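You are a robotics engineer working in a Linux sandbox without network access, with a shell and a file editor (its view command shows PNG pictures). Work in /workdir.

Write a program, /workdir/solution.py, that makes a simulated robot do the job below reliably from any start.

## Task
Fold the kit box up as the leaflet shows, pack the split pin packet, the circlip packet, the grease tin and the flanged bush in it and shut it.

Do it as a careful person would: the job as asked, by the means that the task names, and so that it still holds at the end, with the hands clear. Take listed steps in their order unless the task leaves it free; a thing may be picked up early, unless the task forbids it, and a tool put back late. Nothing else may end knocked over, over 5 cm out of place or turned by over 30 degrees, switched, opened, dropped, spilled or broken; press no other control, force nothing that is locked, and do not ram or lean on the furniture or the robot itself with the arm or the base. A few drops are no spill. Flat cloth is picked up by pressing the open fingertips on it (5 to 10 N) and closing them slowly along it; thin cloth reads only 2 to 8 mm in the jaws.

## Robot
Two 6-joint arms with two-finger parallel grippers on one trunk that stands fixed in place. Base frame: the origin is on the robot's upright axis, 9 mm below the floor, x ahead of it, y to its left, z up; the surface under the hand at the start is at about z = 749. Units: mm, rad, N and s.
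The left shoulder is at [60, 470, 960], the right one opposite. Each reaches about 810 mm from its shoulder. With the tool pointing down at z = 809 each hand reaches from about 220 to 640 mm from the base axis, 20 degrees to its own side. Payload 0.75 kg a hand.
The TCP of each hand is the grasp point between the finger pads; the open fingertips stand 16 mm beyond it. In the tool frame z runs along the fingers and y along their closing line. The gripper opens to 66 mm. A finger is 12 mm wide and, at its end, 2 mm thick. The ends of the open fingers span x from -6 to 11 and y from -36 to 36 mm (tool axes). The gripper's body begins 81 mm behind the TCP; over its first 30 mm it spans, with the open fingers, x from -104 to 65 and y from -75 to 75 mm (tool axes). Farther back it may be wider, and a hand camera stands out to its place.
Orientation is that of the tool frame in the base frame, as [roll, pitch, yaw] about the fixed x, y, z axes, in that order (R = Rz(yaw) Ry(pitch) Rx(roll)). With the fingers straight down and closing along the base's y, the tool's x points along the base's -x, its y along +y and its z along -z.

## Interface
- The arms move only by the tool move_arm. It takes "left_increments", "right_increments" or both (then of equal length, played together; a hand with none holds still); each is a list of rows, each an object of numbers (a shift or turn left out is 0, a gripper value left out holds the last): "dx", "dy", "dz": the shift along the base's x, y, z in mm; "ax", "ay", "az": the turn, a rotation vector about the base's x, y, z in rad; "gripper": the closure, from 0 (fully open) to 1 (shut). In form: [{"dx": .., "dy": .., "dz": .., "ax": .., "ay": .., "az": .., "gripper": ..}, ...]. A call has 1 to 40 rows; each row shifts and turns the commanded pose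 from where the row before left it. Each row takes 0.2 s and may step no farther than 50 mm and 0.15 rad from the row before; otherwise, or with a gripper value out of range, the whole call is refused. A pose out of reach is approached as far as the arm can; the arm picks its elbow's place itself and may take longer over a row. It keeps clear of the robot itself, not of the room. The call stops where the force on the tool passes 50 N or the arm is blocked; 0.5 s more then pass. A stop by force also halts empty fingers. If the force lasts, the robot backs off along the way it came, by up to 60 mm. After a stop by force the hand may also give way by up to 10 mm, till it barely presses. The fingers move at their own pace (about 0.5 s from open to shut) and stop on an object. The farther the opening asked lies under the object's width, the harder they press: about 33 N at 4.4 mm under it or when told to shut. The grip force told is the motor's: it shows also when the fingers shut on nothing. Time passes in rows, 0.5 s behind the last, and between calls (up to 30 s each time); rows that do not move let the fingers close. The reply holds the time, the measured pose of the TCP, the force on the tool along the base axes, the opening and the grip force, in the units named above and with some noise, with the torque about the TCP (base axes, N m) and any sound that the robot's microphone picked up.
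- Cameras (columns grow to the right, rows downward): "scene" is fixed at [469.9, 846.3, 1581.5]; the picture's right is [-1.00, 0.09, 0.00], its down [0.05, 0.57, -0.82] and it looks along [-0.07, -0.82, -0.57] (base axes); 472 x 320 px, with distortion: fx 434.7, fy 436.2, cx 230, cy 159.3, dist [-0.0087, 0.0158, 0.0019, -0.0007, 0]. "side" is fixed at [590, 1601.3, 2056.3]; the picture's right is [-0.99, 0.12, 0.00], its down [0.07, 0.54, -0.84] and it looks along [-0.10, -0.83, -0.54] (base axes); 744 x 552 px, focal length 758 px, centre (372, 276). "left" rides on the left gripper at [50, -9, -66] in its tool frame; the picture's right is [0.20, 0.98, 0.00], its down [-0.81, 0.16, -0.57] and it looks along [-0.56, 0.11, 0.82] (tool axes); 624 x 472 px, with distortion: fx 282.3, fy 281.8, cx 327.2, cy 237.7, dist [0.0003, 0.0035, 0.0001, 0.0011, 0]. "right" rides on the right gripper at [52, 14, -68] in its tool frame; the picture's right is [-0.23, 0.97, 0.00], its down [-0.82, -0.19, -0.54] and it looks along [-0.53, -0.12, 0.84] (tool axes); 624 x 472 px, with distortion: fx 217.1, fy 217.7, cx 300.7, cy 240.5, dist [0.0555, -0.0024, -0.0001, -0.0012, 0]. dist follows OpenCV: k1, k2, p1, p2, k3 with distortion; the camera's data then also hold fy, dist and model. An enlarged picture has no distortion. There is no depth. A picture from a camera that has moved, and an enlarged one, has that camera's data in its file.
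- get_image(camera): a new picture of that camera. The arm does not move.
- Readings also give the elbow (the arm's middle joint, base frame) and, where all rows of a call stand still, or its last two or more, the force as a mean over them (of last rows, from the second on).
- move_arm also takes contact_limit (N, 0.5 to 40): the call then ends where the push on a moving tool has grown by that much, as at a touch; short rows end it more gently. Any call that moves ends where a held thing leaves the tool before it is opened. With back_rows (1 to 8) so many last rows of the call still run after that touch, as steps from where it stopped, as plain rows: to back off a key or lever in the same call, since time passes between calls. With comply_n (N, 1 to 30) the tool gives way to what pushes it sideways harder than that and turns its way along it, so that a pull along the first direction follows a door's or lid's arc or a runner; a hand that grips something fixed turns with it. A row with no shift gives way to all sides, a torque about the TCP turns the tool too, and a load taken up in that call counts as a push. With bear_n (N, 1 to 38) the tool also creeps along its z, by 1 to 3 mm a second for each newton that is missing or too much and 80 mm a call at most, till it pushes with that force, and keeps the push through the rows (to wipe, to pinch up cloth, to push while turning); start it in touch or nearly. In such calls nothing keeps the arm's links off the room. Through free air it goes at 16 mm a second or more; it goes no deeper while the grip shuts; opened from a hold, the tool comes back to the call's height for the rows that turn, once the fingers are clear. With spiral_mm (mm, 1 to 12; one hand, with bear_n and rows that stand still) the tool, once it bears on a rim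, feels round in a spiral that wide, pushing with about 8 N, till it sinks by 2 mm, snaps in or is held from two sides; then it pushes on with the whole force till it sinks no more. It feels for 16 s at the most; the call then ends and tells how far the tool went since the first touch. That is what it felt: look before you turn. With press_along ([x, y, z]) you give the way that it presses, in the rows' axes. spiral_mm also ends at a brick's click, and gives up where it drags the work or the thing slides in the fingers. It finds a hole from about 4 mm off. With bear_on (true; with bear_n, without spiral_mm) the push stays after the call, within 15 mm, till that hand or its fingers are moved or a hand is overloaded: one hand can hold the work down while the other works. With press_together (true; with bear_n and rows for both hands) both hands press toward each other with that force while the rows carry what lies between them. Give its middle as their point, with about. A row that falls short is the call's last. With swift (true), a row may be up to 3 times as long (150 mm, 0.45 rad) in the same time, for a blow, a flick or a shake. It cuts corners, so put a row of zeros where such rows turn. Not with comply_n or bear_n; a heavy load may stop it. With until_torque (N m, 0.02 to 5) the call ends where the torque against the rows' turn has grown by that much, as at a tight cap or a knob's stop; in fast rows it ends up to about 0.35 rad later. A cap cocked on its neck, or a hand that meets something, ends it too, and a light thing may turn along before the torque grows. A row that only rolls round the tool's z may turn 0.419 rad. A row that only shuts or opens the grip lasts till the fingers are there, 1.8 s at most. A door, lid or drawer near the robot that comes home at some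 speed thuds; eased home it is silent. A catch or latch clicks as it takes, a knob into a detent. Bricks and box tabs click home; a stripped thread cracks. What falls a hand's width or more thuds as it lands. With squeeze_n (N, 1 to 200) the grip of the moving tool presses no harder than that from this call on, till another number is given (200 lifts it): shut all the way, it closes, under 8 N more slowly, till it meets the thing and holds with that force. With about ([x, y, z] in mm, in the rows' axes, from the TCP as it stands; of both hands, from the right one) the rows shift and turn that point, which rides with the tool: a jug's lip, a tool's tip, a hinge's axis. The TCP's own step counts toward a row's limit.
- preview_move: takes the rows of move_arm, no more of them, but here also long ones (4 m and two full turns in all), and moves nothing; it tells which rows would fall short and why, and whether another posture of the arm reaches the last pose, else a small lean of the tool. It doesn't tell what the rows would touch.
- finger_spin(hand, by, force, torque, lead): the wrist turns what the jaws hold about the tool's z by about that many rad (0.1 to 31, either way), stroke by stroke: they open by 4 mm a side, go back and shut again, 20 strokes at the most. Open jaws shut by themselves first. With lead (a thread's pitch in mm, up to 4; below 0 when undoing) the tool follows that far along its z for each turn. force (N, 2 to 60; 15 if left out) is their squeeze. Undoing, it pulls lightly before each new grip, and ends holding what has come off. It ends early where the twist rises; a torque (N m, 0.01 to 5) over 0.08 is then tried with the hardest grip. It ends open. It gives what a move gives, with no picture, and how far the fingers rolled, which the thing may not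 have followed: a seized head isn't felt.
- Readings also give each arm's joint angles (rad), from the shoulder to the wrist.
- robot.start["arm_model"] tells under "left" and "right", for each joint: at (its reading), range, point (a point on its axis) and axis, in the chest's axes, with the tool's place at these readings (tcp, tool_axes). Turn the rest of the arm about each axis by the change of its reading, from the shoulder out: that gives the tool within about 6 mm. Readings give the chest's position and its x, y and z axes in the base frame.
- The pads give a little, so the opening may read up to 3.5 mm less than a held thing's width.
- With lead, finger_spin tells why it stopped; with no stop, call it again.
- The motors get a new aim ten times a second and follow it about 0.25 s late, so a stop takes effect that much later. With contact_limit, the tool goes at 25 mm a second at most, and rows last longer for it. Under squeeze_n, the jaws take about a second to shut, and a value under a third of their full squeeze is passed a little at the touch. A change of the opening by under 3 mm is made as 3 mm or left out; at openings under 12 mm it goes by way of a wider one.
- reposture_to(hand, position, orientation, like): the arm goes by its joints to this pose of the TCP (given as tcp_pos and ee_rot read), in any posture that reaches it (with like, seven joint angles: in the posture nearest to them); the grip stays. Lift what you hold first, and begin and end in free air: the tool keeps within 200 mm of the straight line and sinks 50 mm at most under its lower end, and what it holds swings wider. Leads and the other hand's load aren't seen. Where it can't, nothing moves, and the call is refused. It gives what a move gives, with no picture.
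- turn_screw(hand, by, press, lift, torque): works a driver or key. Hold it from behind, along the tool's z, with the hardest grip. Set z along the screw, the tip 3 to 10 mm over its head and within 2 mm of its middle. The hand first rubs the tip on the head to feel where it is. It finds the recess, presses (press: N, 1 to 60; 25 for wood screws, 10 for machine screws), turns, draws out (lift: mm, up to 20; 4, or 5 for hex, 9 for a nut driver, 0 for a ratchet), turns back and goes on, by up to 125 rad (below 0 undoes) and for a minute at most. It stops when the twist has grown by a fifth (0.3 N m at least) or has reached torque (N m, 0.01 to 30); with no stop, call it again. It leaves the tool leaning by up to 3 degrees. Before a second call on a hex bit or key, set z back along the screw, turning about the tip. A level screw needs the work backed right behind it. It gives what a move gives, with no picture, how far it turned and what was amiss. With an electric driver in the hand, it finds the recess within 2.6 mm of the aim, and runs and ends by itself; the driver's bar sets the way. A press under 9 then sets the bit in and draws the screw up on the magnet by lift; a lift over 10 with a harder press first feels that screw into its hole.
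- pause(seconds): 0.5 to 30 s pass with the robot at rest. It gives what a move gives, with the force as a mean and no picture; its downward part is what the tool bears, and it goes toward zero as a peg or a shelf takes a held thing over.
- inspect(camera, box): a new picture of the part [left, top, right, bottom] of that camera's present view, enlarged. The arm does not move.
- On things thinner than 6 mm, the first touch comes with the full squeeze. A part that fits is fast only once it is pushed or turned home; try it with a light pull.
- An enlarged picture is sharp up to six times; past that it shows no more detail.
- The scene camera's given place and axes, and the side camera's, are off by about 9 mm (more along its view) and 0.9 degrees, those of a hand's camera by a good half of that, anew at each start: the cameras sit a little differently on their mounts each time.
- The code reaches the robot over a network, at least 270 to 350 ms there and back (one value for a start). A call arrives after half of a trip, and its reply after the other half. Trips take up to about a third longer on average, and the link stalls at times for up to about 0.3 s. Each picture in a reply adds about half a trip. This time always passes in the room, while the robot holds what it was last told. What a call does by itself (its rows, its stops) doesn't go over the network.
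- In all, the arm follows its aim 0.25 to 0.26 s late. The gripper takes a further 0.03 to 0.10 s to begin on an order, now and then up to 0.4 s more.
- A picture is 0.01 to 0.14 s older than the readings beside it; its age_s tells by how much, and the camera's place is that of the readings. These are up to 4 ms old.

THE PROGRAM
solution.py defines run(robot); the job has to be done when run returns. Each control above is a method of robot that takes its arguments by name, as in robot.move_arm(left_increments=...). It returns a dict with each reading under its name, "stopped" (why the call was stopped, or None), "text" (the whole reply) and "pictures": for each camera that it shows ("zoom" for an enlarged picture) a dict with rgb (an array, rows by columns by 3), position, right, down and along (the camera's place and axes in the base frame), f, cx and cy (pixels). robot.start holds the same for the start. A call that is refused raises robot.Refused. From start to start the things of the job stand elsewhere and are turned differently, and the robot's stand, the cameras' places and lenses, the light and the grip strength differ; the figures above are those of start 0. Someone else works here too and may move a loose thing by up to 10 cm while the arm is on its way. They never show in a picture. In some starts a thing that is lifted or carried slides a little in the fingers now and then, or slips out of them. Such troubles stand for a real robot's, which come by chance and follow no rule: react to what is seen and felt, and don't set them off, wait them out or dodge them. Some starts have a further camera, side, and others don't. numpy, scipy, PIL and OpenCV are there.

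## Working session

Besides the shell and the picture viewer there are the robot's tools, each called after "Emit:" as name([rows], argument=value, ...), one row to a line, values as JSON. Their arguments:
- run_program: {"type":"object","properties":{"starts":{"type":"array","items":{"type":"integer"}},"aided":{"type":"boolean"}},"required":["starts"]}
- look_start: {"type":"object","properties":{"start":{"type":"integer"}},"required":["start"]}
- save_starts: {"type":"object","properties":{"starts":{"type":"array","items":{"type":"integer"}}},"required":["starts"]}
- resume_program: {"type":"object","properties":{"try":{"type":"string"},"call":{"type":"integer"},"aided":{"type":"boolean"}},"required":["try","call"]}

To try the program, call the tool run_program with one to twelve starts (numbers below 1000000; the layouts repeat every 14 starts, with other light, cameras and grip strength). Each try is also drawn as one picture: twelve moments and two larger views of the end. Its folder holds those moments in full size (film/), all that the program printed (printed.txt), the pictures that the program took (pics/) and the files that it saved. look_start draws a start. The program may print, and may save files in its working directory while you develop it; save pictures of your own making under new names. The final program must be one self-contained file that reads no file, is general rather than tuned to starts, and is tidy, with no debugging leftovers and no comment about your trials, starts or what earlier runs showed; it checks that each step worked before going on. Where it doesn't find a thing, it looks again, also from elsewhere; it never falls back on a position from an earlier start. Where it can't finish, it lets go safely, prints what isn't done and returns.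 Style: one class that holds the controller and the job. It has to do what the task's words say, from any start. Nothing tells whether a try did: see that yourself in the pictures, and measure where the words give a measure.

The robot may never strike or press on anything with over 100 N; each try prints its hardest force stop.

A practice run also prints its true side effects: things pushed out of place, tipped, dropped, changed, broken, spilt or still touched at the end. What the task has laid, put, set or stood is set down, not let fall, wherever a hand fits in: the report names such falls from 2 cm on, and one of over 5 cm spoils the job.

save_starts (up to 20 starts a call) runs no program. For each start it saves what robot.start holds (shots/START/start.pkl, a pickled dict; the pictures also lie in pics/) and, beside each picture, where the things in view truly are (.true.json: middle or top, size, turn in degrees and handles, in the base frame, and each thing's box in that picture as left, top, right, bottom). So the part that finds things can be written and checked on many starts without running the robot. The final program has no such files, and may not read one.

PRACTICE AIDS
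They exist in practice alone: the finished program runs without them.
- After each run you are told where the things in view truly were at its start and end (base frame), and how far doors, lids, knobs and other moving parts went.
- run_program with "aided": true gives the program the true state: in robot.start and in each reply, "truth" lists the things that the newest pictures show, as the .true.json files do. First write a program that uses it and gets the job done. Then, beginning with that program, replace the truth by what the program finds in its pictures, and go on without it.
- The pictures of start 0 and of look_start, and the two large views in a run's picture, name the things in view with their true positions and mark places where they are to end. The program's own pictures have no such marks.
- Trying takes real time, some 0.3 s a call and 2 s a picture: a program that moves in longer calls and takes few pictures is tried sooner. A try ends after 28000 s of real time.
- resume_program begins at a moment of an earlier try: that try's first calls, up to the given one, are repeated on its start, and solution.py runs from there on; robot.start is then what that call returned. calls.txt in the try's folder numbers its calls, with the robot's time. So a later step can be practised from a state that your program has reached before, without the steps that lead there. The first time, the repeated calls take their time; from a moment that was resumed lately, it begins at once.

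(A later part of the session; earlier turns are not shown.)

View /workdir/tmp/all_scene.png

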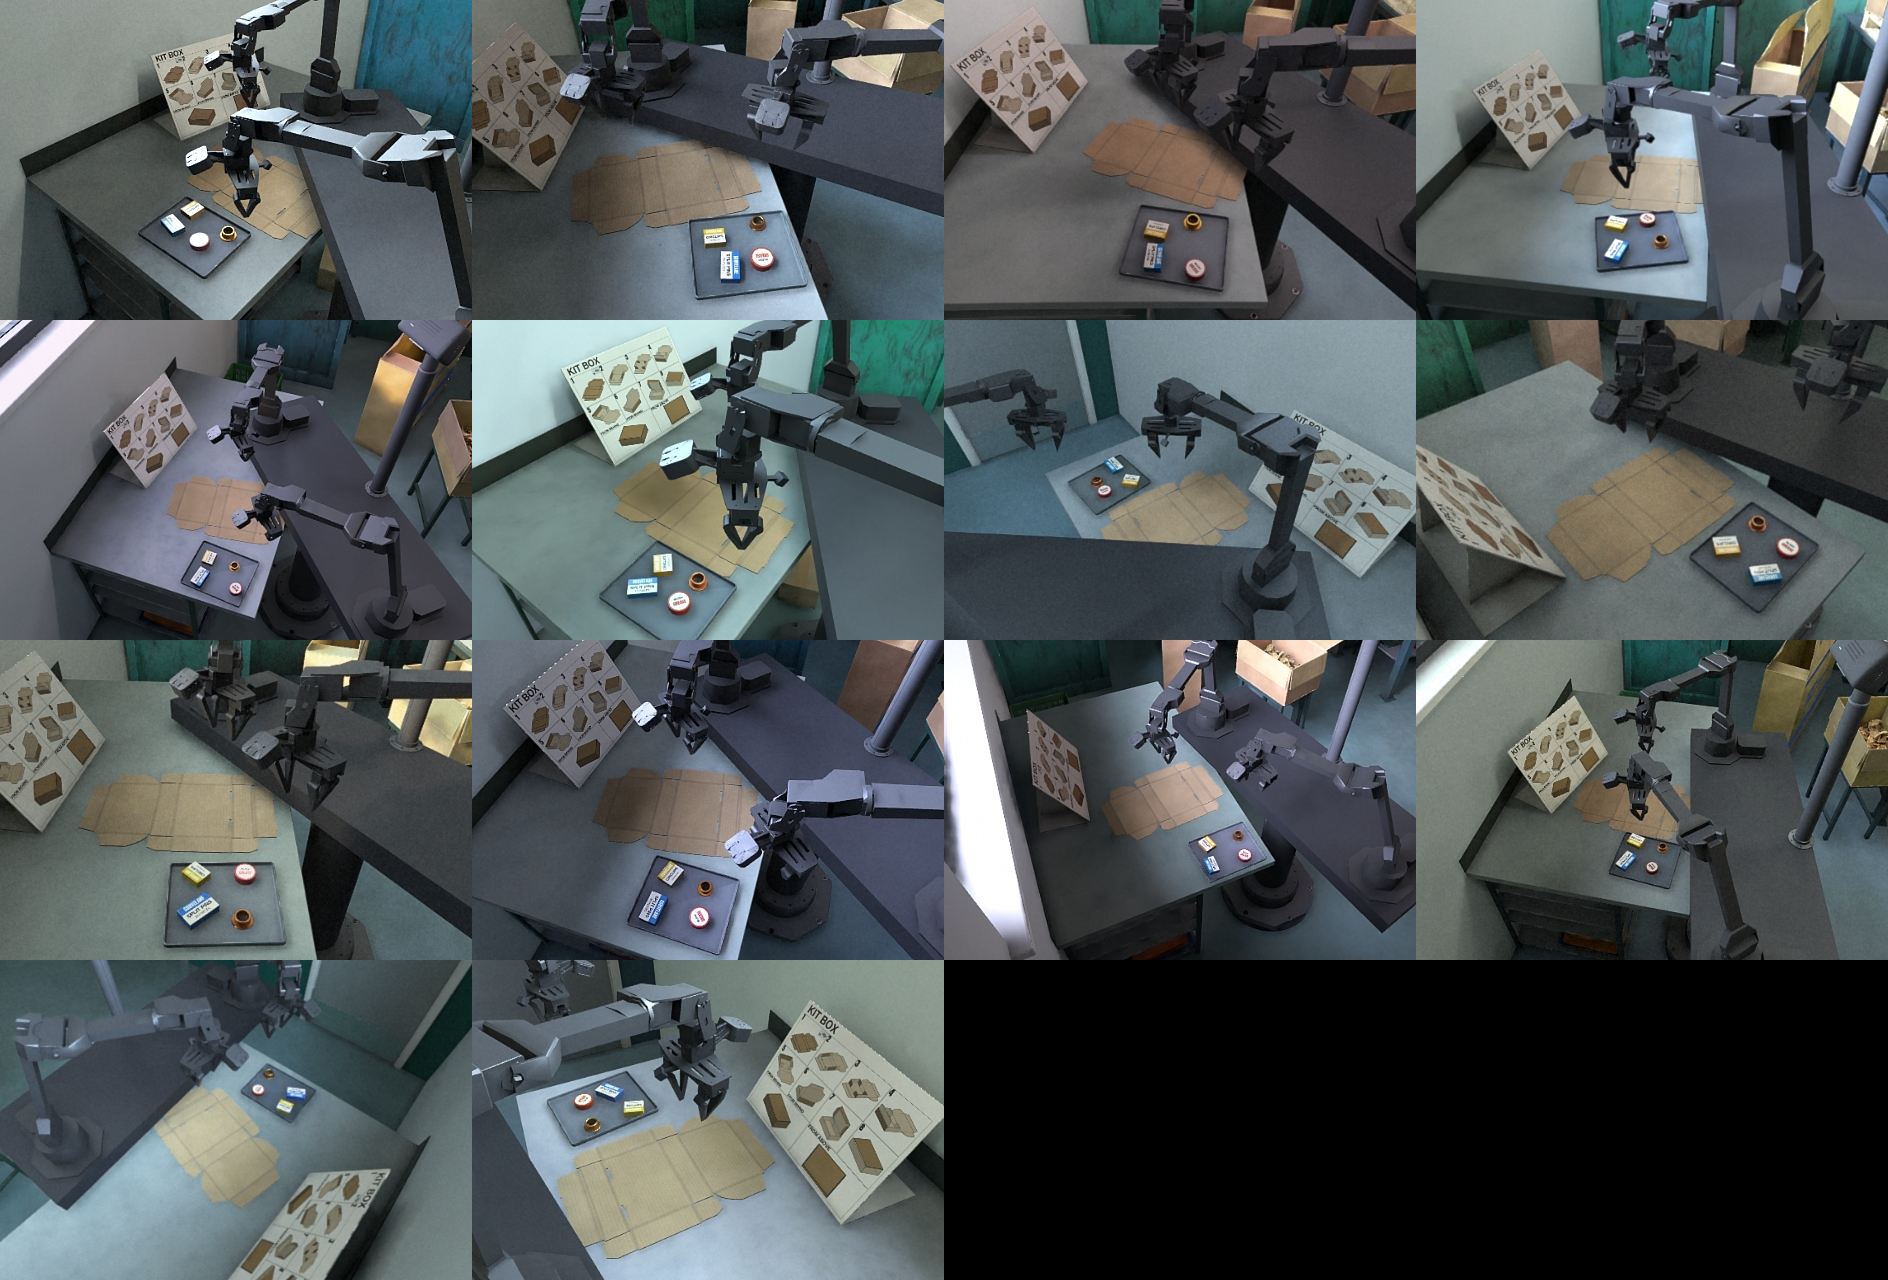

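```bash
cd /workdir && cat > tmp/tr.py <<'E'
import json,glob,pickle,numpy as np
def truth(i):
    T={}
    for f in glob.glob(f'shots/{i}/pics/*.true.json'):
        for t in json.load(open(f))['things']:
            T.setdefault(t['name'],t)
    return T
if __name__=='__main__':
  for i in range(14):
    T=truth(i); b=T['kit box']
    d=pickle.load(open(f'shots/{i}/start.pkl','rb'))
    print('==',i,b['centre'],b['size'],b['yaw'],b['foot_top_z'],T.get('kit box inside',{}).get('size'),d['left_tcp_pos'],d['right_tcp_pos'],list(d['pictures']))
    a=np.radians(b['yaw']);R=np.array([[np.cos(a),np.sin(a),0],[-np.sin(a),np.cos(a),0],[0,0,1]])
    for n,t in sorted(T.items()):
        if i in (0,8,13) or 'kit box' not in n:
            c=t.get('centre',t.get('top'))
            s=f"   {n:28s} {np.round(R@(np.array(c)-b['centre']))}"
            if 'pivot' in t: s+=f" piv {np.round(R@(np.array(t['pivot'])-b['centre']))} ax {np.round(R@t['axis'],1)} {t['now']} {t['shut_open']}"
            if 'handles' in t: s+=f" h {np.round(R@(np.array(t['handles'][0])-b['centre']))}"
            if 'size' in t: s+=f" size {t['size']} yaw {t['yaw']-b['yaw']} {t.get('foot_top_z')} abs {c}"
            print(s)
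E
python3 tmp/tr.py
```

```text
== 0 [269.0, -138.0, 750.0] [203.0, 143.0, 3.0] -136.0 [749.0, 752.0] [176.0, 106.0] [395.2, 130.5, 953.8] [341.5, -240.0, 1008.0] ['scene', 'right', 'left', 'side']
   circlip packet               [-222.  117.   11.] size [51.0, 43.0, 17.0] yaw -4.0 [752.0, 769.0] abs [510.0, -68.0, 761.0]
   flanged bush                 [-224.  -16.   12.] size [44.0, 44.0, 19.0] yaw 226.0 [752.0, 772.0] abs [419.0, 29.0, 762.0]
   grease tin                   [-293.   19.   11.] size [51.0, 51.0, 17.0] yaw 88.0 [752.0, 769.0] abs [493.0, 52.0, 761.0]
   kit box                      [0. 0. 0.] size [203.0, 143.0, 3.0] yaw 0.0 [749.0, 752.0] abs [269.0, -138.0, 750.0]
   kit box back wall            [-0. 96.  0.] piv [ 0. 72.  0.] ax [ 1. -0.  0.] -0.0 [90.0, 0.0]
   kit box inside               [-0.  1.  2.] size [176.0, 106.0] yaw 0.0 None abs [270.0, -139.0, 752.0]
   kit box left back ear        [-125.   96.    0.] piv [-127.   69.    0.] ax [ 1. -0.  0.] 0.0 [90.0, 0.0] h [-116.  117.    0.]
   kit box left front ear       [-126.  -98.    0.] piv [-127.  -68.    0.] ax [-1.  0.  0.] -0.0 [90.0, 0.0] h [-117. -119.    0.]
   kit box left lid wing        [-115.  190.    0.] piv [-97. 188.   0.] ax [0. 1. 0.] 0.0 [90.0, 0.0] h [-129.  201.    0.]
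   kit box left side            [-126.    1.    0.] piv [-101.    0.    0.] ax [0. 1. 0.] 0.0 [90.0, 0.0]
   kit box lid                  [  0. 187.   0.] piv [  1. 120.   0.] ax [ 1. -0.  0.] 0.0 [90.0, 0.0]
   kit box lid flap             [  1. 274.   0.] piv [  1. 254.   0.] ax [ 1. -0.  0.] 0.0 [90.0, 0.0] h [  1. 286.   0.]
   kit box right back ear       [126.  95.   0.] piv [127.  68.   0.] ax [ 1. -0.  0.] 0.0 [90.0, 0.0] h [122. 116.   0.]
   kit box right lid wing       [116. 189.   0.] piv [ 97. 187.   0.] ax [-0. -1.  0.] 0.0 [90.0, 0.0] h [130. 201.   0.]
   service kit tray             [-278.   53.    5.] size [187.0, 237.0, 13.0] yaw 2.0 [749.0, 762.0] abs [506.0, 17.0, 755.0]
   split pin packet             [-298.  114.   11.] size [64.0, 39.0, 17.0] yaw 79.0 [752.0, 770.0] abs [563.0, -13.0, 761.0]
== 1 [300.0, -205.0, 748.0] [203.0, 143.0, 3.0] -140.0 [746.0, 749.0] [176.0, 106.0] [349.5, 41.9, 989.1] [411.4, -302.3, 987.7] ['scene', 'right', 'left', 'side']
   circlip packet               [-218.  -21.   11.] size [46.0, 39.0, 19.0] yaw 262.0 [750.0, 769.0] abs [454.0, -49.0, 759.0]
   flanged bush                 [-199. -128.   10.] size [39.0, 39.0, 17.0] yaw 246.0 [750.0, 767.0] abs [370.0, 21.0, 758.0]
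   grease tin                   [-296. -105.   11.] size [50.0, 50.0, 18.0] yaw 82.0 [750.0, 768.0] abs [459.0, 66.0, 759.0]
   service kit tray             [-262.  -75.    5.] size [199.0, 229.0, 13.0] yaw -6.0 [746.0, 759.0] abs [453.0, 21.0, 753.0]
   split pin packet             [-298.  -35.   11.] size [65.0, 39.0, 18.0] yaw 165.0 [750.0, 768.0] abs [506.0, 13.0, 759.0]
== 2 [290.0, -85.0, 749.0] [203.0, 143.0, 3.0] -145.0 [748.0, 751.0] [176.0, 106.0] [362.8, 205.9, 1021.0] [339.1, -94.1, 980.2] ['scene', 'right', 'left', 'side']
   circlip packet               [-268.  -27.   12.] size [50.0, 42.0, 18.0] yaw 97.0 [752.0, 770.0] abs [494.0, 91.0, 761.0]
   flanged bush                 [-208.  -97.   11.] size [44.0, 44.0, 18.0] yaw 291.0 [752.0, 769.0] abs [405.0, 114.0, 760.0]
   grease tin                   [-330. -145.   11.] size [45.0, 45.0, 18.0] yaw 237.0 [752.0, 769.0] abs [477.0, 223.0, 760.0]
   split pin packet             [-335.  -52.   12.] size [62.0, 37.0, 19.0] yaw 197.0 [752.0, 771.0] abs [535.0, 150.0, 761.0]
== 3 [308.0, -150.0, 736.0] [203.0, 143.0, 3.0] -95.0 [734.0, 737.0] [176.0, 106.0] [374.9, 183.1, 993.5] [311.9, -164.6, 1067.3] ['scene', 'right', 'left', 'side']
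   circlip packet               [-232.   89.   11.] size [51.0, 43.0, 17.0] yaw 79.0 [738.0, 756.0] abs [417.0, 73.0, 747.0]
   flanged bush                 [-285.  -37.   11.] size [43.0, 43.0, 18.0] yaw 148.0 [738.0, 756.0] abs [296.0, 137.0, 747.0]
   grease tin                   [-206.    7.   11.] size [46.0, 46.0, 18.0] yaw 54.0 [738.0, 756.0] abs [333.0, 55.0, 747.0]
   service kit tray             [-276.   22.    5.] size [198.0, 228.0, 14.0] yaw 15.0 [734.0, 748.0] abs [354.0, 123.0, 741.0]
   split pin packet             [-334.   70.   11.] size [64.0, 39.0, 18.0] yaw 165.0 [738.0, 756.0] abs [407.0, 177.0, 747.0]
== 4 [301.0, -158.0, 740.0] [203.0, 143.0, 3.0] -121.0 [738.0, 741.0] [176.0, 106.0] [333.6, 113.9, 993.8] [312.0, -165.6, 1072.2] ['scene', 'right', 'left', 'side']
   circlip packet               [-252.   82.   11.] size [49.0, 41.0, 18.0] yaw -11.0 [742.0, 760.0] abs [501.0, 16.0, 751.0]
   flanged bush                 [-268.  -15.   12.] size [39.0, 39.0, 19.0] yaw 68.0 [742.0, 761.0] abs [426.0, 80.0, 752.0]
   grease tin                   [-356.  -35.   11.] size [47.0, 47.0, 18.0] yaw 237.0 [742.0, 761.0] abs [454.0, 165.0, 751.0]
   service kit tray             [-298.   31.    5.] size [193.0, 233.0, 14.0] yaw -14.0 [738.0, 752.0] abs [481.0, 81.0, 745.0]
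   split pin packet             [-333.   98.   11.] size [67.0, 41.0, 18.0] yaw 159.0 [742.0, 760.0] abs [557.0, 77.0, 751.0]
== 5 [402.0, -78.0, 745.0] [203.0, 143.0, 3.0] -121.0 [743.0, 746.0] [176.0, 106.0] [351.7, 226.4, 1037.5] [342.1, -83.2, 992.5] ['scene', 'right', 'left', 'side']
   circlip packet               [-203.   10.   10.] size [48.0, 41.0, 17.0] yaw 42.0 [747.0, 764.0] abs [515.0, 91.0, 755.0]
   flanged bush                 [-193.  -81.   11.] size [42.0, 42.0, 19.0] yaw 73.0 [747.0, 766.0] abs [432.0, 129.0, 756.0]
   grease tin                   [-260.  -82.   10.] size [48.0, 48.0, 17.0] yaw -37.0 [747.0, 764.0] abs [466.0, 187.0, 755.0]
   service kit tray             [-247.  -43.    5.] size [190.0, 229.0, 13.0] yaw 0.0 [743.0, 756.0] abs [492.0, 156.0, 750.0]
   split pin packet             [-275.    5.   10.] size [62.0, 38.0, 17.0] yaw -50.0 [747.0, 764.0] abs [548.0, 155.0, 755.0]
== 6 [302.0, -199.0, 747.0] [203.0, 143.0, 3.0] -142.0 [745.0, 748.0] [176.0, 106.0] [391.6, 141.2, 976.7] [347.4, -231.1, 1010.9] ['scene', 'right', 'left', 'side']
   circlip packet               [-220.    2.   11.] size [52.0, 44.0, 17.0] yaw 225.0 [749.0, 766.0] abs [476.0, -65.0, 758.0]
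   flanged bush                 [-287.  -97.   11.] size [43.0, 43.0, 17.0] yaw 217.0 [749.0, 767.0] abs [469.0, 54.0, 758.0]
   grease tin                   [-225.  -97.   11.] size [47.0, 47.0, 17.0] yaw 264.0 [749.0, 766.0] abs [420.0, 16.0, 758.0]
   service kit tray             [-261.  -63.    5.] size [191.0, 225.0, 14.0] yaw 7.0 [745.0, 759.0] abs [469.0, 11.0, 752.0]
   split pin packet             [-325.  -14.   11.] size [69.0, 42.0, 17.0] yaw 184.0 [749.0, 766.0] abs [549.0, 12.0, 758.0]
== 7 [355.0, -266.0, 735.0] [203.0, 143.0, 3.0] -106.0 [733.0, 736.0] [176.0, 106.0] [286.4, 29.1, 1067.7] [413.6, -296.5, 961.3] ['scene', 'right', 'left', 'side']
   circlip packet               [-222.    6.   11.] size [54.0, 45.0, 17.0] yaw 54.0 [737.0, 755.0] abs [422.0, -54.0, 746.0]
   flanged bush                 [-225. -103.   12.] size [42.0, 42.0, 19.0] yaw -37.0 [737.0, 756.0] abs [318.0, -21.0, 747.0]
   grease tin                   [-315.  -95.   11.] size [50.0, 50.0, 17.0] yaw 181.0 [737.0, 754.0] abs [350.0, 63.0, 746.0]
   split pin packet             [-325.   -3.   12.] size [61.0, 37.0, 19.0] yaw 57.0 [737.0, 756.0] abs [442.0, 47.0, 747.0]
== 8 [341.0, -181.0, 751.0] [203.0, 143.0, 3.0] -128.0 [749.0, 752.0] [176.0, 106.0] [335.6, 106.3, 982.9] [323.6, -139.5, 995.2] ['scene', 'right', 'left', 'side']
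   circlip packet               [-226.    7.   10.] size [47.0, 40.0, 17.0] yaw 48.0 [753.0, 770.0] abs [486.0, -7.0, 761.0]
   flanged bush                 [-332.  -88.   10.] size [42.0, 42.0, 17.0] yaw 30.0 [753.0, 770.0] abs [476.0, 135.0, 761.0]
   grease tin                   [-224.  -95.   11.] size [46.0, 46.0, 18.0] yaw 267.0 [753.0, 771.0] abs [404.0, 54.0, 762.0]
   kit box                      [0. 0. 0.] size [203.0, 143.0, 3.0] yaw 0.0 [749.0, 752.0] abs [341.0, -181.0, 751.0]
   kit box back wall            [ 0. 97.  0.] piv [-0. 72.  0.] ax [ 1. -0.  0.] -0.0 [90.0, 0.0]
   kit box front wall           [ -1. -96.   0.] piv [ -0. -71.   0.] ax [-1.  0.  0.] -0.0 [90.0, 0.0]
   kit box inner wall           [  -1. -151.    0.] piv [  -1. -127.    0.] ax [-1.  0.  0.] -0.0 [90.0, 0.0] h [  -1. -167.    0.]
   kit box inside               [-0.  2.  1.] size [176.0, 106.0] yaw 0.0 None abs [343.0, -182.0, 752.0]
   kit box left back ear        [-126.   97.    0.] piv [-126.   69.    0.] ax [ 1. -0.  0.] 0.0 [90.0, 0.0] h [-116.  118.    0.]
   kit box left front ear       [-127.  -96.    0.] piv [-127.  -68.    0.] ax [-1.  0.  0.] -0.0 [90.0, 0.0] h [-117. -120.    0.]
   kit box left side            [-127.    1.    0.] piv [-102.    0.    0.] ax [0. 1. 0.] 0.0 [90.0, 0.0]
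   kit box right front ear      [125. -98.   0.] piv [126. -69.   0.] ax [-1.  0.  0.] -0.0 [90.0, 0.0] h [ 121. -120.    0.]
   kit box right side           [126.  -1.   0.] piv [102.  -0.   0.] ax [-0. -1.  0.] 0.0 [90.0, 0.0]
   kit box wall top             [  -1. -124.    0.] piv [  -1. -120.    0.] ax [-1.  0.  0.] -0.0 [90.0, 0.0]
   service kit tray             [-289.  -51.    5.] size [198.0, 224.0, 13.0] yaw 3.0 [749.0, 762.0] abs [479.0, 78.0, 756.0]
   split pin packet             [-317.   -3.   11.] size [71.0, 43.0, 18.0] yaw -49.0 [753.0, 771.0] abs [534.0, 71.0, 762.0]
== 9 [357.0, -153.0, 744.0] [203.0, 143.0, 3.0] -129.0 [743.0, 746.0] [176.0, 106.0] [377.4, 177.2, 973.0] [374.9, -181.6, 1006.0] ['scene', 'right', 'left', 'side']
   circlip packet               [-222.   39.   12.] size [53.0, 44.0, 19.0] yaw -28.0 [746.0, 766.0] abs [527.0, -5.0, 756.0]
   flanged bush                 [-246.  -54.   12.] size [41.0, 41.0, 18.0] yaw 73.0 [746.0, 765.0] abs [470.0, 72.0, 756.0]
   grease tin                   [-324.  -48.   11.] size [50.0, 50.0, 18.0] yaw 35.0 [746.0, 764.0] abs [524.0, 129.0, 755.0]
   service kit tray             [-285.   -7.    5.] size [192.0, 233.0, 13.0] yaw -11.0 [743.0, 756.0] abs [531.0, 73.0, 749.0]
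   split pin packet             [-314.   65.   12.] size [71.0, 43.0, 18.0] yaw 164.0 [746.0, 765.0] abs [605.0, 50.0, 756.0]
== 10 [372.0, -288.0, 734.0] [203.0, 143.0, 3.0] -97.0 [732.0, 735.0] [176.0, 106.0] [283.9, 50.7, 1049.7] [428.0, -278.5, 993.3] ['scene', 'right', 'left', 'side']
   circlip packet               [-286.   12.   12.] size [53.0, 45.0, 19.0] yaw 190.0 [736.0, 755.0] abs [419.0, -6.0, 746.0]
   flanged bush                 [-303. -113.   12.] size [41.0, 41.0, 19.0] yaw 195.0 [736.0, 755.0] abs [297.0, 26.0, 746.0]
   grease tin                   [-391.  -85.   11.] size [50.0, 50.0, 17.0] yaw 218.0 [736.0, 753.0] abs [335.0, 110.0, 745.0]
   split pin packet             [-371.   42.   11.] size [62.0, 37.0, 18.0] yaw -8.0 [736.0, 755.0] abs [459.0, 75.0, 745.0]
== 11 [343.0, -208.0, 732.0] [203.0, 143.0, 3.0] -101.0 [730.0, 733.0] [176.0, 106.0] [347.5, 58.2, 1017.5] [350.8, -225.7, 1046.4] ['scene', 'right', 'left', 'side']
   circlip packet               [-192.   -3.   12.] size [54.0, 45.0, 19.0] yaw 77.0 [734.0, 753.0] abs [377.0, -19.0, 744.0]
   flanged bush                 [-193. -106.   11.] size [40.0, 40.0, 19.0] yaw 250.0 [734.0, 753.0] abs [276.0, 2.0, 743.0]
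   grease tin                   [-293.  -91.   11.] size [45.0, 45.0, 19.0] yaw 232.0 [734.0, 753.0] abs [310.0, 97.0, 743.0]
   service kit tray             [-256.  -60.    5.] size [196.0, 224.0, 13.0] yaw -2.0 [730.0, 743.0] abs [333.0, 55.0, 737.0]
   split pin packet             [-286.    6.   10.] size [71.0, 43.0, 17.0] yaw 160.0 [734.0, 751.0] abs [404.0, 72.0, 742.0]
== 12 [314.0, -124.0, 733.0] [203.0, 143.0, 3.0] -106.0 [731.0, 734.0] [176.0, 106.0] [376.7, 178.8, 995.5] [331.6, -117.9, 1026.0] ['scene', 'right', 'left', 'side']
   circlip packet               [-276.  105.   11.] size [50.0, 42.0, 18.0] yaw 116.0 [735.0, 753.0] abs [491.0, 112.0, 744.0]
   flanged bush                 [-339.  -52.   11.] size [44.0, 44.0, 18.0] yaw 100.0 [735.0, 753.0] abs [357.0, 216.0, 744.0]
   grease tin                   [-249.  -14.   10.] size [48.0, 48.0, 17.0] yaw 200.0 [735.0, 752.0] abs [369.0, 119.0, 743.0]
   service kit tray             [-310.   33.    5.] size [186.0, 231.0, 13.0] yaw 14.0 [731.0, 744.0] abs [431.0, 165.0, 738.0]
   split pin packet             [-350.   86.   12.] size [67.0, 41.0, 19.0] yaw -47.0 [735.0, 754.0] abs [493.0, 189.0, 745.0]
== 13 [362.0, -285.0, 732.0] [203.0, 143.0, 3.0] -101.0 [730.0, 733.0] [176.0, 106.0] [351.0, 26.1, 975.6] [441.1, -372.9, 987.0] ['scene', 'right', 'left', 'side']
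   circlip packet               [-227.   58.   11.] size [50.0, 42.0, 19.0] yaw 250.0 [734.0, 752.0] abs [462.0, -73.0, 743.0]
   flanged bush                 [-221.  -56.   11.] size [42.0, 42.0, 19.0] yaw -42.0 [734.0, 752.0] abs [349.0, -57.0, 743.0]
   grease tin                   [-314.  -52.   11.] size [49.0, 49.0, 18.0] yaw -51.0 [734.0, 752.0] abs [371.0, 33.0, 743.0]
   kit box                      [0. 0. 0.] size [203.0, 143.0, 3.0] yaw 0.0 [730.0, 733.0] abs [362.0, -285.0, 732.0]
   kit box back wall            [ 1. 97.  0.] piv [ 0. 72.  0.] ax [ 1. -0.  0.] -0.0 [90.0, 0.0]
   kit box inside               [-0.  2.  1.] size [176.0, 106.0] yaw 0.0 None abs [364.0, -285.0, 733.0]
   kit box left back ear        [-126.   97.    0.] piv [-127.   69.    0.] ax [ 1. -0.  0.] 0.0 [90.0, 0.0] h [-116.  118.    0.]
   kit box left front ear       [-127.  -96.    0.] piv [-128.  -67.    0.] ax [-1.  0.  0.] -0.0 [90.0, 0.0] h [-118. -119.    0.]
   kit box left side            [-126.    1.    0.] piv [-102.    2.    0.] ax [0. 1. 0.] 0.0 [90.0, 0.0]
   kit box lid                  [  1. 188.   0.] piv [  1. 121.   0.] ax [ 1. -0.  0.] 0.0 [90.0, 0.0]
   kit box lid flap             [  2. 274.   0.] piv [  2. 254.   0.] ax [ 1. -0.  0.] 0.0 [90.0, 0.0] h [  2. 287.   0.]
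   kit box right back ear       [126.  95.   0.] piv [126.  67.   0.] ax [ 1. -0.  0.] 0.0 [90.0, 0.0] h [122. 115.   0.]
   kit box right lid wing       [117. 190.   0.] piv [ 98. 187.   0.] ax [-0. -1.  0.] 0.0 [90.0, 0.0] h [131. 201.   0.]
   kit box right side           [126.  -1.   0.] piv [101.  -1.   0.] ax [-0. -1.  0.] 0.0 [90.0, 0.0]
   service kit tray             [-284.  -11.    5.] size [196.0, 237.0, 13.0] yaw 6.0 [730.0, 743.0] abs [405.0, -4.0, 737.0]
   split pin packet             [-321.   21.   12.] size [66.0, 40.0, 19.0] yaw 35.0 [734.0, 753.0] abs [444.0, 26.0, 744.0]
```

```bash
cd /workdir && cat > solution.py <<'E'
import json
def run(robot):
    print(json.dumps(robot.start.get('truth')))
    for box in ([280,40,472,270],[290,40,400,160],[360,70,472,200],[280,110,420,270],[70,140,310,310],[70,190,190,310],[190,140,310,250]):
        r=robot.inspect(camera='scene',box=box)
        print(r['text'])
    print(dir(robot))
E
```

```text
(no output)
```

Emit:
run_program(starts=[13], aided=true)

```text
start 13: the program ran to its end; ended at 4 s after 7 calls; force stops 0; side effects: none; picture: runs/002_start13/film.png
truly, at the start (base frame, mm): kit box middle [362.0, -285.0, 732.0], turned -101.0 degrees; split pin packet middle [444.0, 26.0, 744.0], turned -66.0 degrees; kit box inside top [364.0, -285.0, 733.0], turned -101.0 degrees; circlip packet middle [462.0, -73.0, 743.0], turned 149.0 degrees; grease tin middle [371.0, 33.0, 743.0], turned -152.0 degrees; flanged bush middle [349.0, -57.0, 743.0], turned -143.0 degrees; service kit tray middle [405.0, -4.0, 737.0], turned -95.0 degrees; kit box right back ear middle [431.0, -427.0, 732.0], turned to 0.0 degrees (shut 90.0, open 0.0); kit box back wall middle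 [457.0, -304.0, 732.0], turned to -0.0 degrees (shut 90.0, open 0.0); kit box right lid wing middle [526.0, -436.0, 732.0], turned to 0.0 degrees (shut 90.0, open 0.0); kit box right side middle [337.0, -408.0, 732.0], turned to 0.0 degrees (shut 90.0, open 0.0); kit box lid middle [546.0, -322.0, 732.0], turned to 0.0 degrees (shut 90.0, open 0.0); kit box left front ear middle [292.0, -142.0, 732.0], turned to -0.0 degrees (shut 90.0, open 0.0); kit box left side middle [387.0, -161.0, 732.0], turned to 0.0 degrees (shut 90.0, open 0.0); kit box lid flap middle [631.0, -339.0, 732.0], turned to 0.0 degrees (shut 90.0, open 0.0); kit box left back ear middle [481.0, -180.0, 732.0], turned to 0.0 degrees (shut 90.0, open 0.0)
truly, at the end (base frame, mm): kit box middle [362.0, -285.0, 732.0], turned -101.0 degrees; split pin packet middle [444.0, 26.0, 744.0], turned -66.0 degrees; kit box inside top [364.0, -285.0, 733.0], turned -101.0 degrees; circlip packet middle [462.0, -73.0, 743.0], turned 149.0 degrees; grease tin middle [371.0, 33.0, 743.0], turned -152.0 degrees; flanged bush middle [349.0, -57.0, 743.0], turned -143.0 degrees; service kit tray middle [405.0, -4.0, 737.0], turned -95.0 degrees; kit box right back ear middle [431.0, -427.0, 732.0], turned to 0.0 degrees (shut 90.0, open 0.0); kit box back wall middle [457.0, -304.0, 732.0], turned to -0.0 degrees (shut 90.0, open 0.0); kit box right lid wing middle [526.0, -436.0, 732.0], turned to 0.0 degrees (shut 90.0, open 0.0); kit box right side middle [337.0, -408.0, 732.0], turned to 0.0 degrees (shut 90.0, open 0.0); kit box lid middle [546.0, -322.0, 732.0], turned to 0.0 degrees (shut 90.0, open 0.0); kit box left front ear middle [292.0, -142.0, 732.0], turned to -0.0 degrees (shut 90.0, open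 0.0); kit box left side middle [387.0, -161.0, 732.0], turned to 0.0 degrees (shut 90.0, open 0.0); kit box lid flap middle [631.0, -339.0, 732.0], turned to 0.0 degrees (shut 90.0, open 0.0); kit box left back ear middle [481.0, -180.0, 732.0], turned to 0.0 degrees (shut 90.0, open 0.0)
truly, parts that move: kit box right back ear turns from 90 (shut) to 0 (open) degrees: 0 at the start, 0 to 0 on the way, 0 at the end; kit box back wall turns from 90 (shut) to 0 (open) degrees: -0 at the start, -0 to -0 on the way, -0 at the end; kit box right lid wing turns from 90 (shut) to 0 (open) degrees: 0 at the start, 0 to 0 on the way, 0 at the end; kit box right side turns from 90 (shut) to 0 (open) degrees: 0 at the start, 0 to 0 on the way, 0 at the end; kit box lid turns from 90 (shut) to 0 (open) degrees: 0 at the start, 0 to 0 on the way, 0 at the end; kit box left front ear turns from 90 (shut) to 0 (open) degrees: -0 at the start, -0 to -0 on the way, -0 at the end; kit box left side turns from 90 (shut) to 0 (open) degrees: 0 at the start, 0 to 0 on the way, 0 at the end; kit box lid flap turns from 90 (shut) to 0 (open) degrees: 0 at the start, 0 to 0 on the way, 0 at the end
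0.98, 0.0], "pivot": [404.0, -422.0, 732.0], "now": 0.0, "shut_open": [90.0, 0.0]}, {"name": "kit box back wall", "centre": [457.0, -304.0, 732.0], "moves": "turns", "axis": [-0.2, -0.98, 0.0], "pivot": [433.0, -299.0, 732.0], "now": -0.0, "shut_open": [90.0, 0.0]}, {"name": "kit box right lid wing", "centre": [526.0, -436.0, 732.0], "handles": [[534.0, -452.0, 732.0]], "moves": "turns", "axis": [-0.98, 0.2, 0.0], "pivot": [527.0, -417.0, 732.0], "now": 0.0, "shut_open": [90.0, 0.0]}, {"name": "kit box right side", "centre": [337.0, -408.0, 732.0], "moves": "turns", "axis": [-0.98, 0.2, 0.0], "pivot": [342.0, -384.0, 732.0], "now": 0.0, "shut_open": [90.0, 0.0]}, {"name": "kit box lid", "centre": [546.0, -322.0, 732.0], "moves": "turns", "axis": [-0.2, -0.98, 0.0], "pivot": [481.0, -309.0, 732.0], "now": 0.0, "shut_open": [90.0, 0.0]}, {"name": "kit box left front ear", "centre": [292.0, -142.0, 732.0], "handles": [[268.0, -147.0, 732.0]], "moves": "turns", "axis": [0.2, 0.98, 0.0], "pivot": [321.0, -147.0, 732.0], "now": -0.0, "shut_open": [90.0, 0.0]}, {"name": "kit box left side", "centre": [387.0, -161.0, 732.0], "moves": "turns", "axis": [0.98, -0.2, 0.0], "pivot": [383.0, -185.0, 732.0], "now": 0.0, "shut_open": [90.0, 0.0]}, {"name": "kit box lid flap", "centre": [631.0, -339.0, 732.0], "handles": [[643.0, -342.0, 732.0]], "moves": "turns", "axis": [-0.2, -0.98, 0.0], "pivot": [611.0, -335.0, 732.0], "now": 0.0, "shut_open": [90.0, 0.0]}, {"name": "kit box left back ear", "centre": [481.0, -180.0, 732.0], "handles": [[500.0, -194.0, 732.0]], "moves": "turns", "axis": [-0.2, -0.98, 0.0], "pivot": [454.0, -174.0, 732.0], "now": 0.0, "shut_open": [90.0, 0.0]}]
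1.40 times; it has an f, cx and cy of its own
2.68 times; it has an f, cx and cy of its own
2.47 times; it has an f, cx and cy of its own
2.01 times; it has an f, cx and cy of its own
1.89 times; it has an f, cx and cy of its own
2.68 times; it has an f, cx and cy of its own
2.92 times; it has an f, cx and cy of its own
['Refused', '__class__', '__copy__', '__deepcopy__', '__delattr__', '__dict__', '__dir__', '__doc__', '__eq__', '__firstlineno__', '__format__', '__ge__', '__getattr__', '__getattribute__', '__getstate__', '__gt__', '__hash__', '__init__', '__init_subclass__', '__le__', '__lt__', '__module__', '__ne__', '__new__', '__reduce__', '__reduce_ex__', '__repr__', '__setattr__', '__sizeof__', '__static_attributes__', '__str__', '__subclasshook__', '__weakref__', '_answer', '_n', 'start']
```

```bash
cd /workdir && ls -R runs/002_start13; cat runs/002_start13/calls.txt; python3 -c "
from PIL import Image
import glob
for f in sorted(glob.glob('runs/002_start13/pics/*.png')): print(f,Image.open(f).size)"; cat runs/002_start13/pics/001*.json
```

```text
runs/002_start13:
calls.txt
film
film.png
pics
printed.txt
solution.py

runs/002_start13/film:
00_0s.png
01_0s.png
02_0s.png
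03_0s.png
04_0s.png
05_0s.png
06_4s.png
07_4s.png
08_4s.png
09_4s.png
10_4s.png
11_4s.png

runs/002_start13/pics:
000_left.json
000_left.png
000_right.json
000_right.png
000_scene.json
000_scene.png
000_side.json
000_side.png
001_zoom.json
001_zoom.png
002_zoom.json
002_zoom.png
003_zoom.json
003_zoom.png
004_zoom.json
004_zoom.png
005_zoom.json
005_zoom.png
006_zoom.json
006_zoom.png
007_zoom.json
007_zoom.png
1 0.2 s inspect
2 0.8 s inspect
3 1.3 s inspect
4 1.9 s inspect
5 2.5 s inspect
6 3.0 s inspect
7 3.5 s inspect
runs/002_start13/pics/000_left.png (624, 472)
runs/002_start13/pics/000_right.png (624, 472)
runs/002_start13/pics/000_scene.png (472, 320)
runs/002_start13/pics/000_side.png (744, 552)
runs/002_start13/pics/001_zoom.png (472, 319)
runs/002_start13/pics/002_zoom.png (472, 319)
runs/002_start13/pics/003_zoom.png (472, 319)
runs/002_start13/pics/004_zoom.png (472, 319)
runs/002_start13/pics/005_zoom.png (472, 319)
runs/002_start13/pics/006_zoom.png (472, 319)
runs/002_start13/pics/007_zoom.png (472, 319)
{"position": [117.6, -822.3, 1488.7], "right": [0.793, -0.6092, 0.0], "down": [-0.42, -0.5467, -0.7243], "along": [0.4413, 0.5744, -0.6895], "f": 580.0, "cx": 138.5, "cy": 164.1, "age_s": 0.053}
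```

```bash
cd /workdir && cat > tmp/mont.py <<'E'
import sys
from PIL import Image, ImageDraw
def mont(fs,out,n=3,s=1.0,label=True):
    ims=[Image.open(f).convert('RGB') for f in fs]
    ims=[im.resize((int(im.size[0]*s),int(im.size[1]*s)),Image.LANCZOS) for im in ims]
    w=max(i.size[0] for i in ims);h=max(i.size[1] for i in ims)
    W=Image.new('RGB',(w*n,h*((len(ims)+n-1)//n)))
    for i,im in enumerate(ims):
        W.paste(im,((i%n)*w,(i//n)*h))
        if label: ImageDraw.Draw(W).text(((i%n)*w+3,(i//n)*h+3),fs[i].replace('runs/','').replace('pics/','')[-40:],fill=(255,255,0))
    W.save(out)
if __name__=='__main__':
    mont(sys.argv[4:],sys.argv[1],int(sys.argv[2]),float(sys.argv[3]))
E
python3 tmp/mont.py tmp/m.png 2 2 runs/002_start13/pics/00[2345]_zoom.png
```

```text
(no output)
```

View /workdir/tmp/m.png

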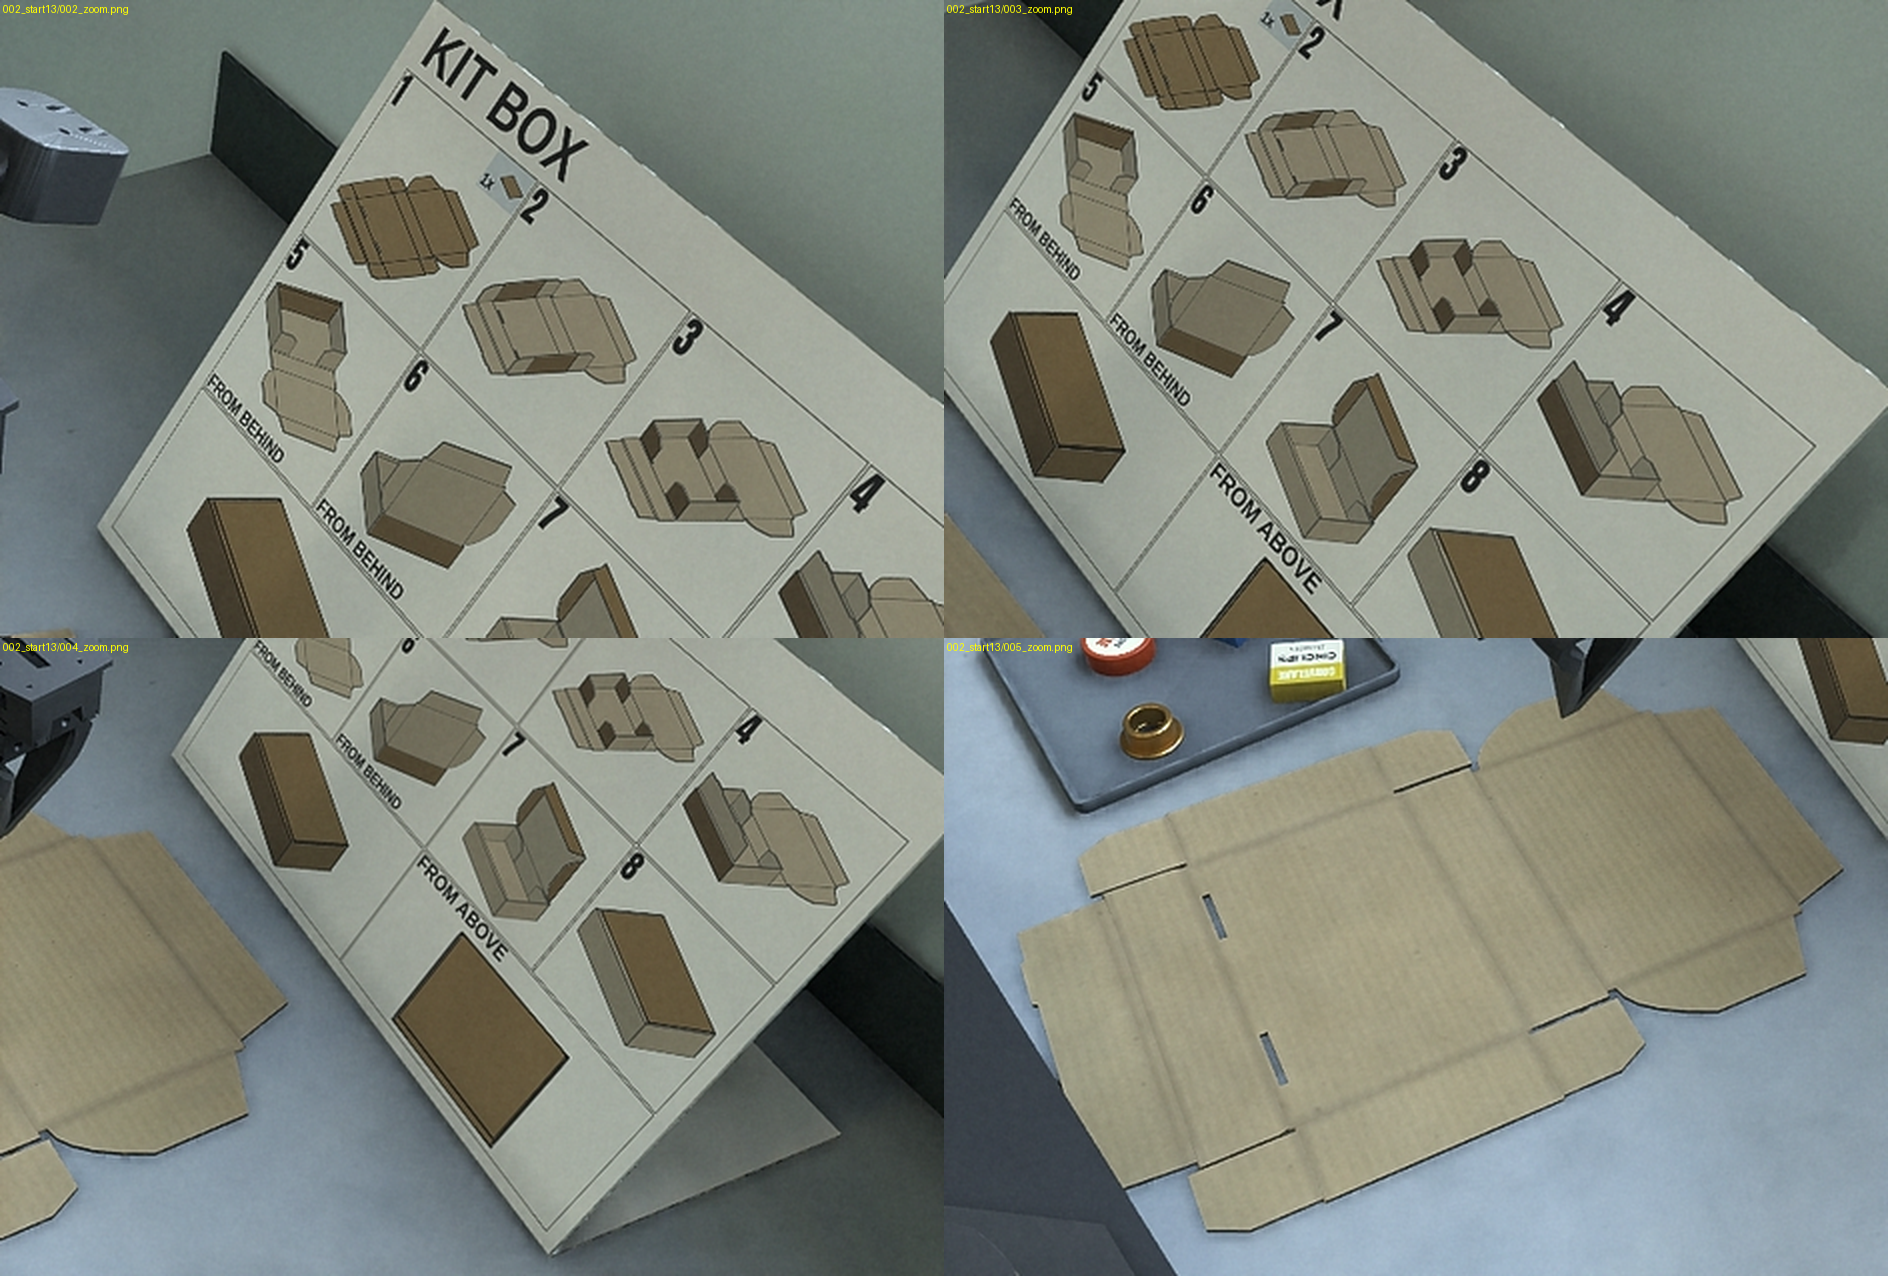

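```bash
cd /workdir && cat > solution.py <<'E'
import json
def run(robot):
    for c in ((313,107),(343,138),(385,150),(427,176),(305,155),(348,197),(387,127),(430,152)):
        r=robot.inspect(camera='scene',box=[c[0]-39,c[1]-27,c[0]+39,c[1]+27])
    for c in ((105,225),(125,275),(160,275),(250,240),(285,195),(215,175)):
        r=robot.inspect(camera='scene',box=[c[0]-45,c[1]-31,c[0]+45,c[1]+31])
E
```

```text
(no output)
```

Emit:
run_program(starts=[13])

```text
start 13: the program ran to its end; ended at 8 s after 14 calls; force stops 0; side effects: none; picture: runs/003_start13/film.png
truly, at the start (base frame, mm): kit box middle [362.0, -285.0, 732.0], turned -101.0 degrees; split pin packet middle [444.0, 26.0, 744.0], turned -66.0 degrees; kit box inside top [364.0, -285.0, 733.0], turned -101.0 degrees; circlip packet middle [462.0, -73.0, 743.0], turned 149.0 degrees; grease tin middle [371.0, 33.0, 743.0], turned -152.0 degrees; flanged bush middle [349.0, -57.0, 743.0], turned -143.0 degrees; service kit tray middle [405.0, -4.0, 737.0], turned -95.0 degrees; kit box right back ear middle [431.0, -427.0, 732.0], turned to 0.0 degrees (shut 90.0, open 0.0); kit box back wall middle [457.0, -304.0, 732.0], turned to -0.0 degrees (shut 90.0, open 0.0); kit box right lid wing middle [526.0, -436.0, 732.0], turned to 0.0 degrees (shut 90.0, open 0.0); kit box right side middle [337.0, -408.0, 732.0], turned to 0.0 degrees (shut 90.0, open 0.0); kit box lid middle [546.0, -322.0, 732.0], turned to 0.0 degrees (shut 90.0, open 0.0); kit box left front ear middle [292.0, -142.0, 732.0], turned to -0.0 degrees (shut 90.0, open 0.0); kit box left side middle [387.0, -161.0, 732.0], turned to 0.0 degrees (shut 90.0, open 0.0); kit box lid flap middle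 [631.0, -339.0, 732.0], turned to 0.0 degrees (shut 90.0, open 0.0); kit box left back ear middle [481.0, -180.0, 732.0], turned to 0.0 degrees (shut 90.0, open 0.0)
truly, at the end (base frame, mm): kit box middle [362.0, -285.0, 732.0], turned -101.0 degrees; split pin packet middle [444.0, 26.0, 744.0], turned -66.0 degrees; kit box inside top [364.0, -285.0, 733.0], turned -101.0 degrees; circlip packet middle [462.0, -73.0, 743.0], turned 149.0 degrees; grease tin middle [371.0, 33.0, 743.0], turned -152.0 degrees; flanged bush middle [349.0, -57.0, 743.0], turned -143.0 degrees; service kit tray middle [405.0, -4.0, 737.0], turned -95.0 degrees; kit box right back ear middle [431.0, -427.0, 732.0], turned to 0.0 degrees (shut 90.0, open 0.0); kit box back wall middle [457.0, -304.0, 732.0], turned to -0.0 degrees (shut 90.0, open 0.0); kit box right lid wing middle [526.0, -436.0, 732.0], turned to 0.0 degrees (shut 90.0, open 0.0); kit box right side middle [337.0, -408.0, 732.0], turned to 0.0 degrees (shut 90.0, open 0.0); kit box lid middle [546.0, -322.0, 732.0], turned to 0.0 degrees (shut 90.0, open 0.0); kit box left front ear middle [292.0, -142.0, 732.0], turned to -0.0 degrees (shut 90.0, open 0.0); kit box left side middle [387.0, -161.0, 732.0], turned to 0.0 degrees (shut 90.0, open 0.0); kit box lid flap middle [631.0, -339.0, 732.0], turned to 0.0 degrees (shut 90.0, open 0.0); kit box left back ear middle [481.0, -180.0, 732.0], turned to 0.0 degrees (shut 90.0, open 0.0)
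truly, parts that move: kit box right back ear turns from 90 (shut) to 0 (open) degrees: 0 at the start, 0 to 0 on the way, 0 at the end; kit box back wall turns from 90 (shut) to 0 (open) degrees: -0 at the start, -0 to -0 on the way, -0 at the end; kit box right lid wing turns from 90 (shut) to 0 (open) degrees: 0 at the start, 0 to 0 on the way, 0 at the end; kit box right side turns from 90 (shut) to 0 (open) degrees: 0 at the start, 0 to 0 on the way, 0 at the end; kit box lid turns from 90 (shut) to 0 (open) degrees: 0 at the start, 0 to 0 on the way, 0 at the end; kit box left front ear turns from 90 (shut) to 0 (open) degrees: -0 at the start, -0 to -0 on the way, -0 at the end; kit box left side turns from 90 (shut) to 0 (open) degrees: 0 at the start, 0 to 0 on the way, 0 at the end; kit box lid flap turns from 90 (shut) to 0 (open) degrees: 0 at the start, 0 to 0 on the way, 0 at the end
```

```bash
cd /workdir && python3 tmp/mont.py tmp/m.png 3 1.3 runs/003_start13/pics/00[1-6]_zoom.png; python3 tmp/mont.py tmp/m2.png 3 1.3 runs/003_start13/pics/009_zoom.png runs/003_start13/pics/01*_zoom.png
```

```text
(no output)
```

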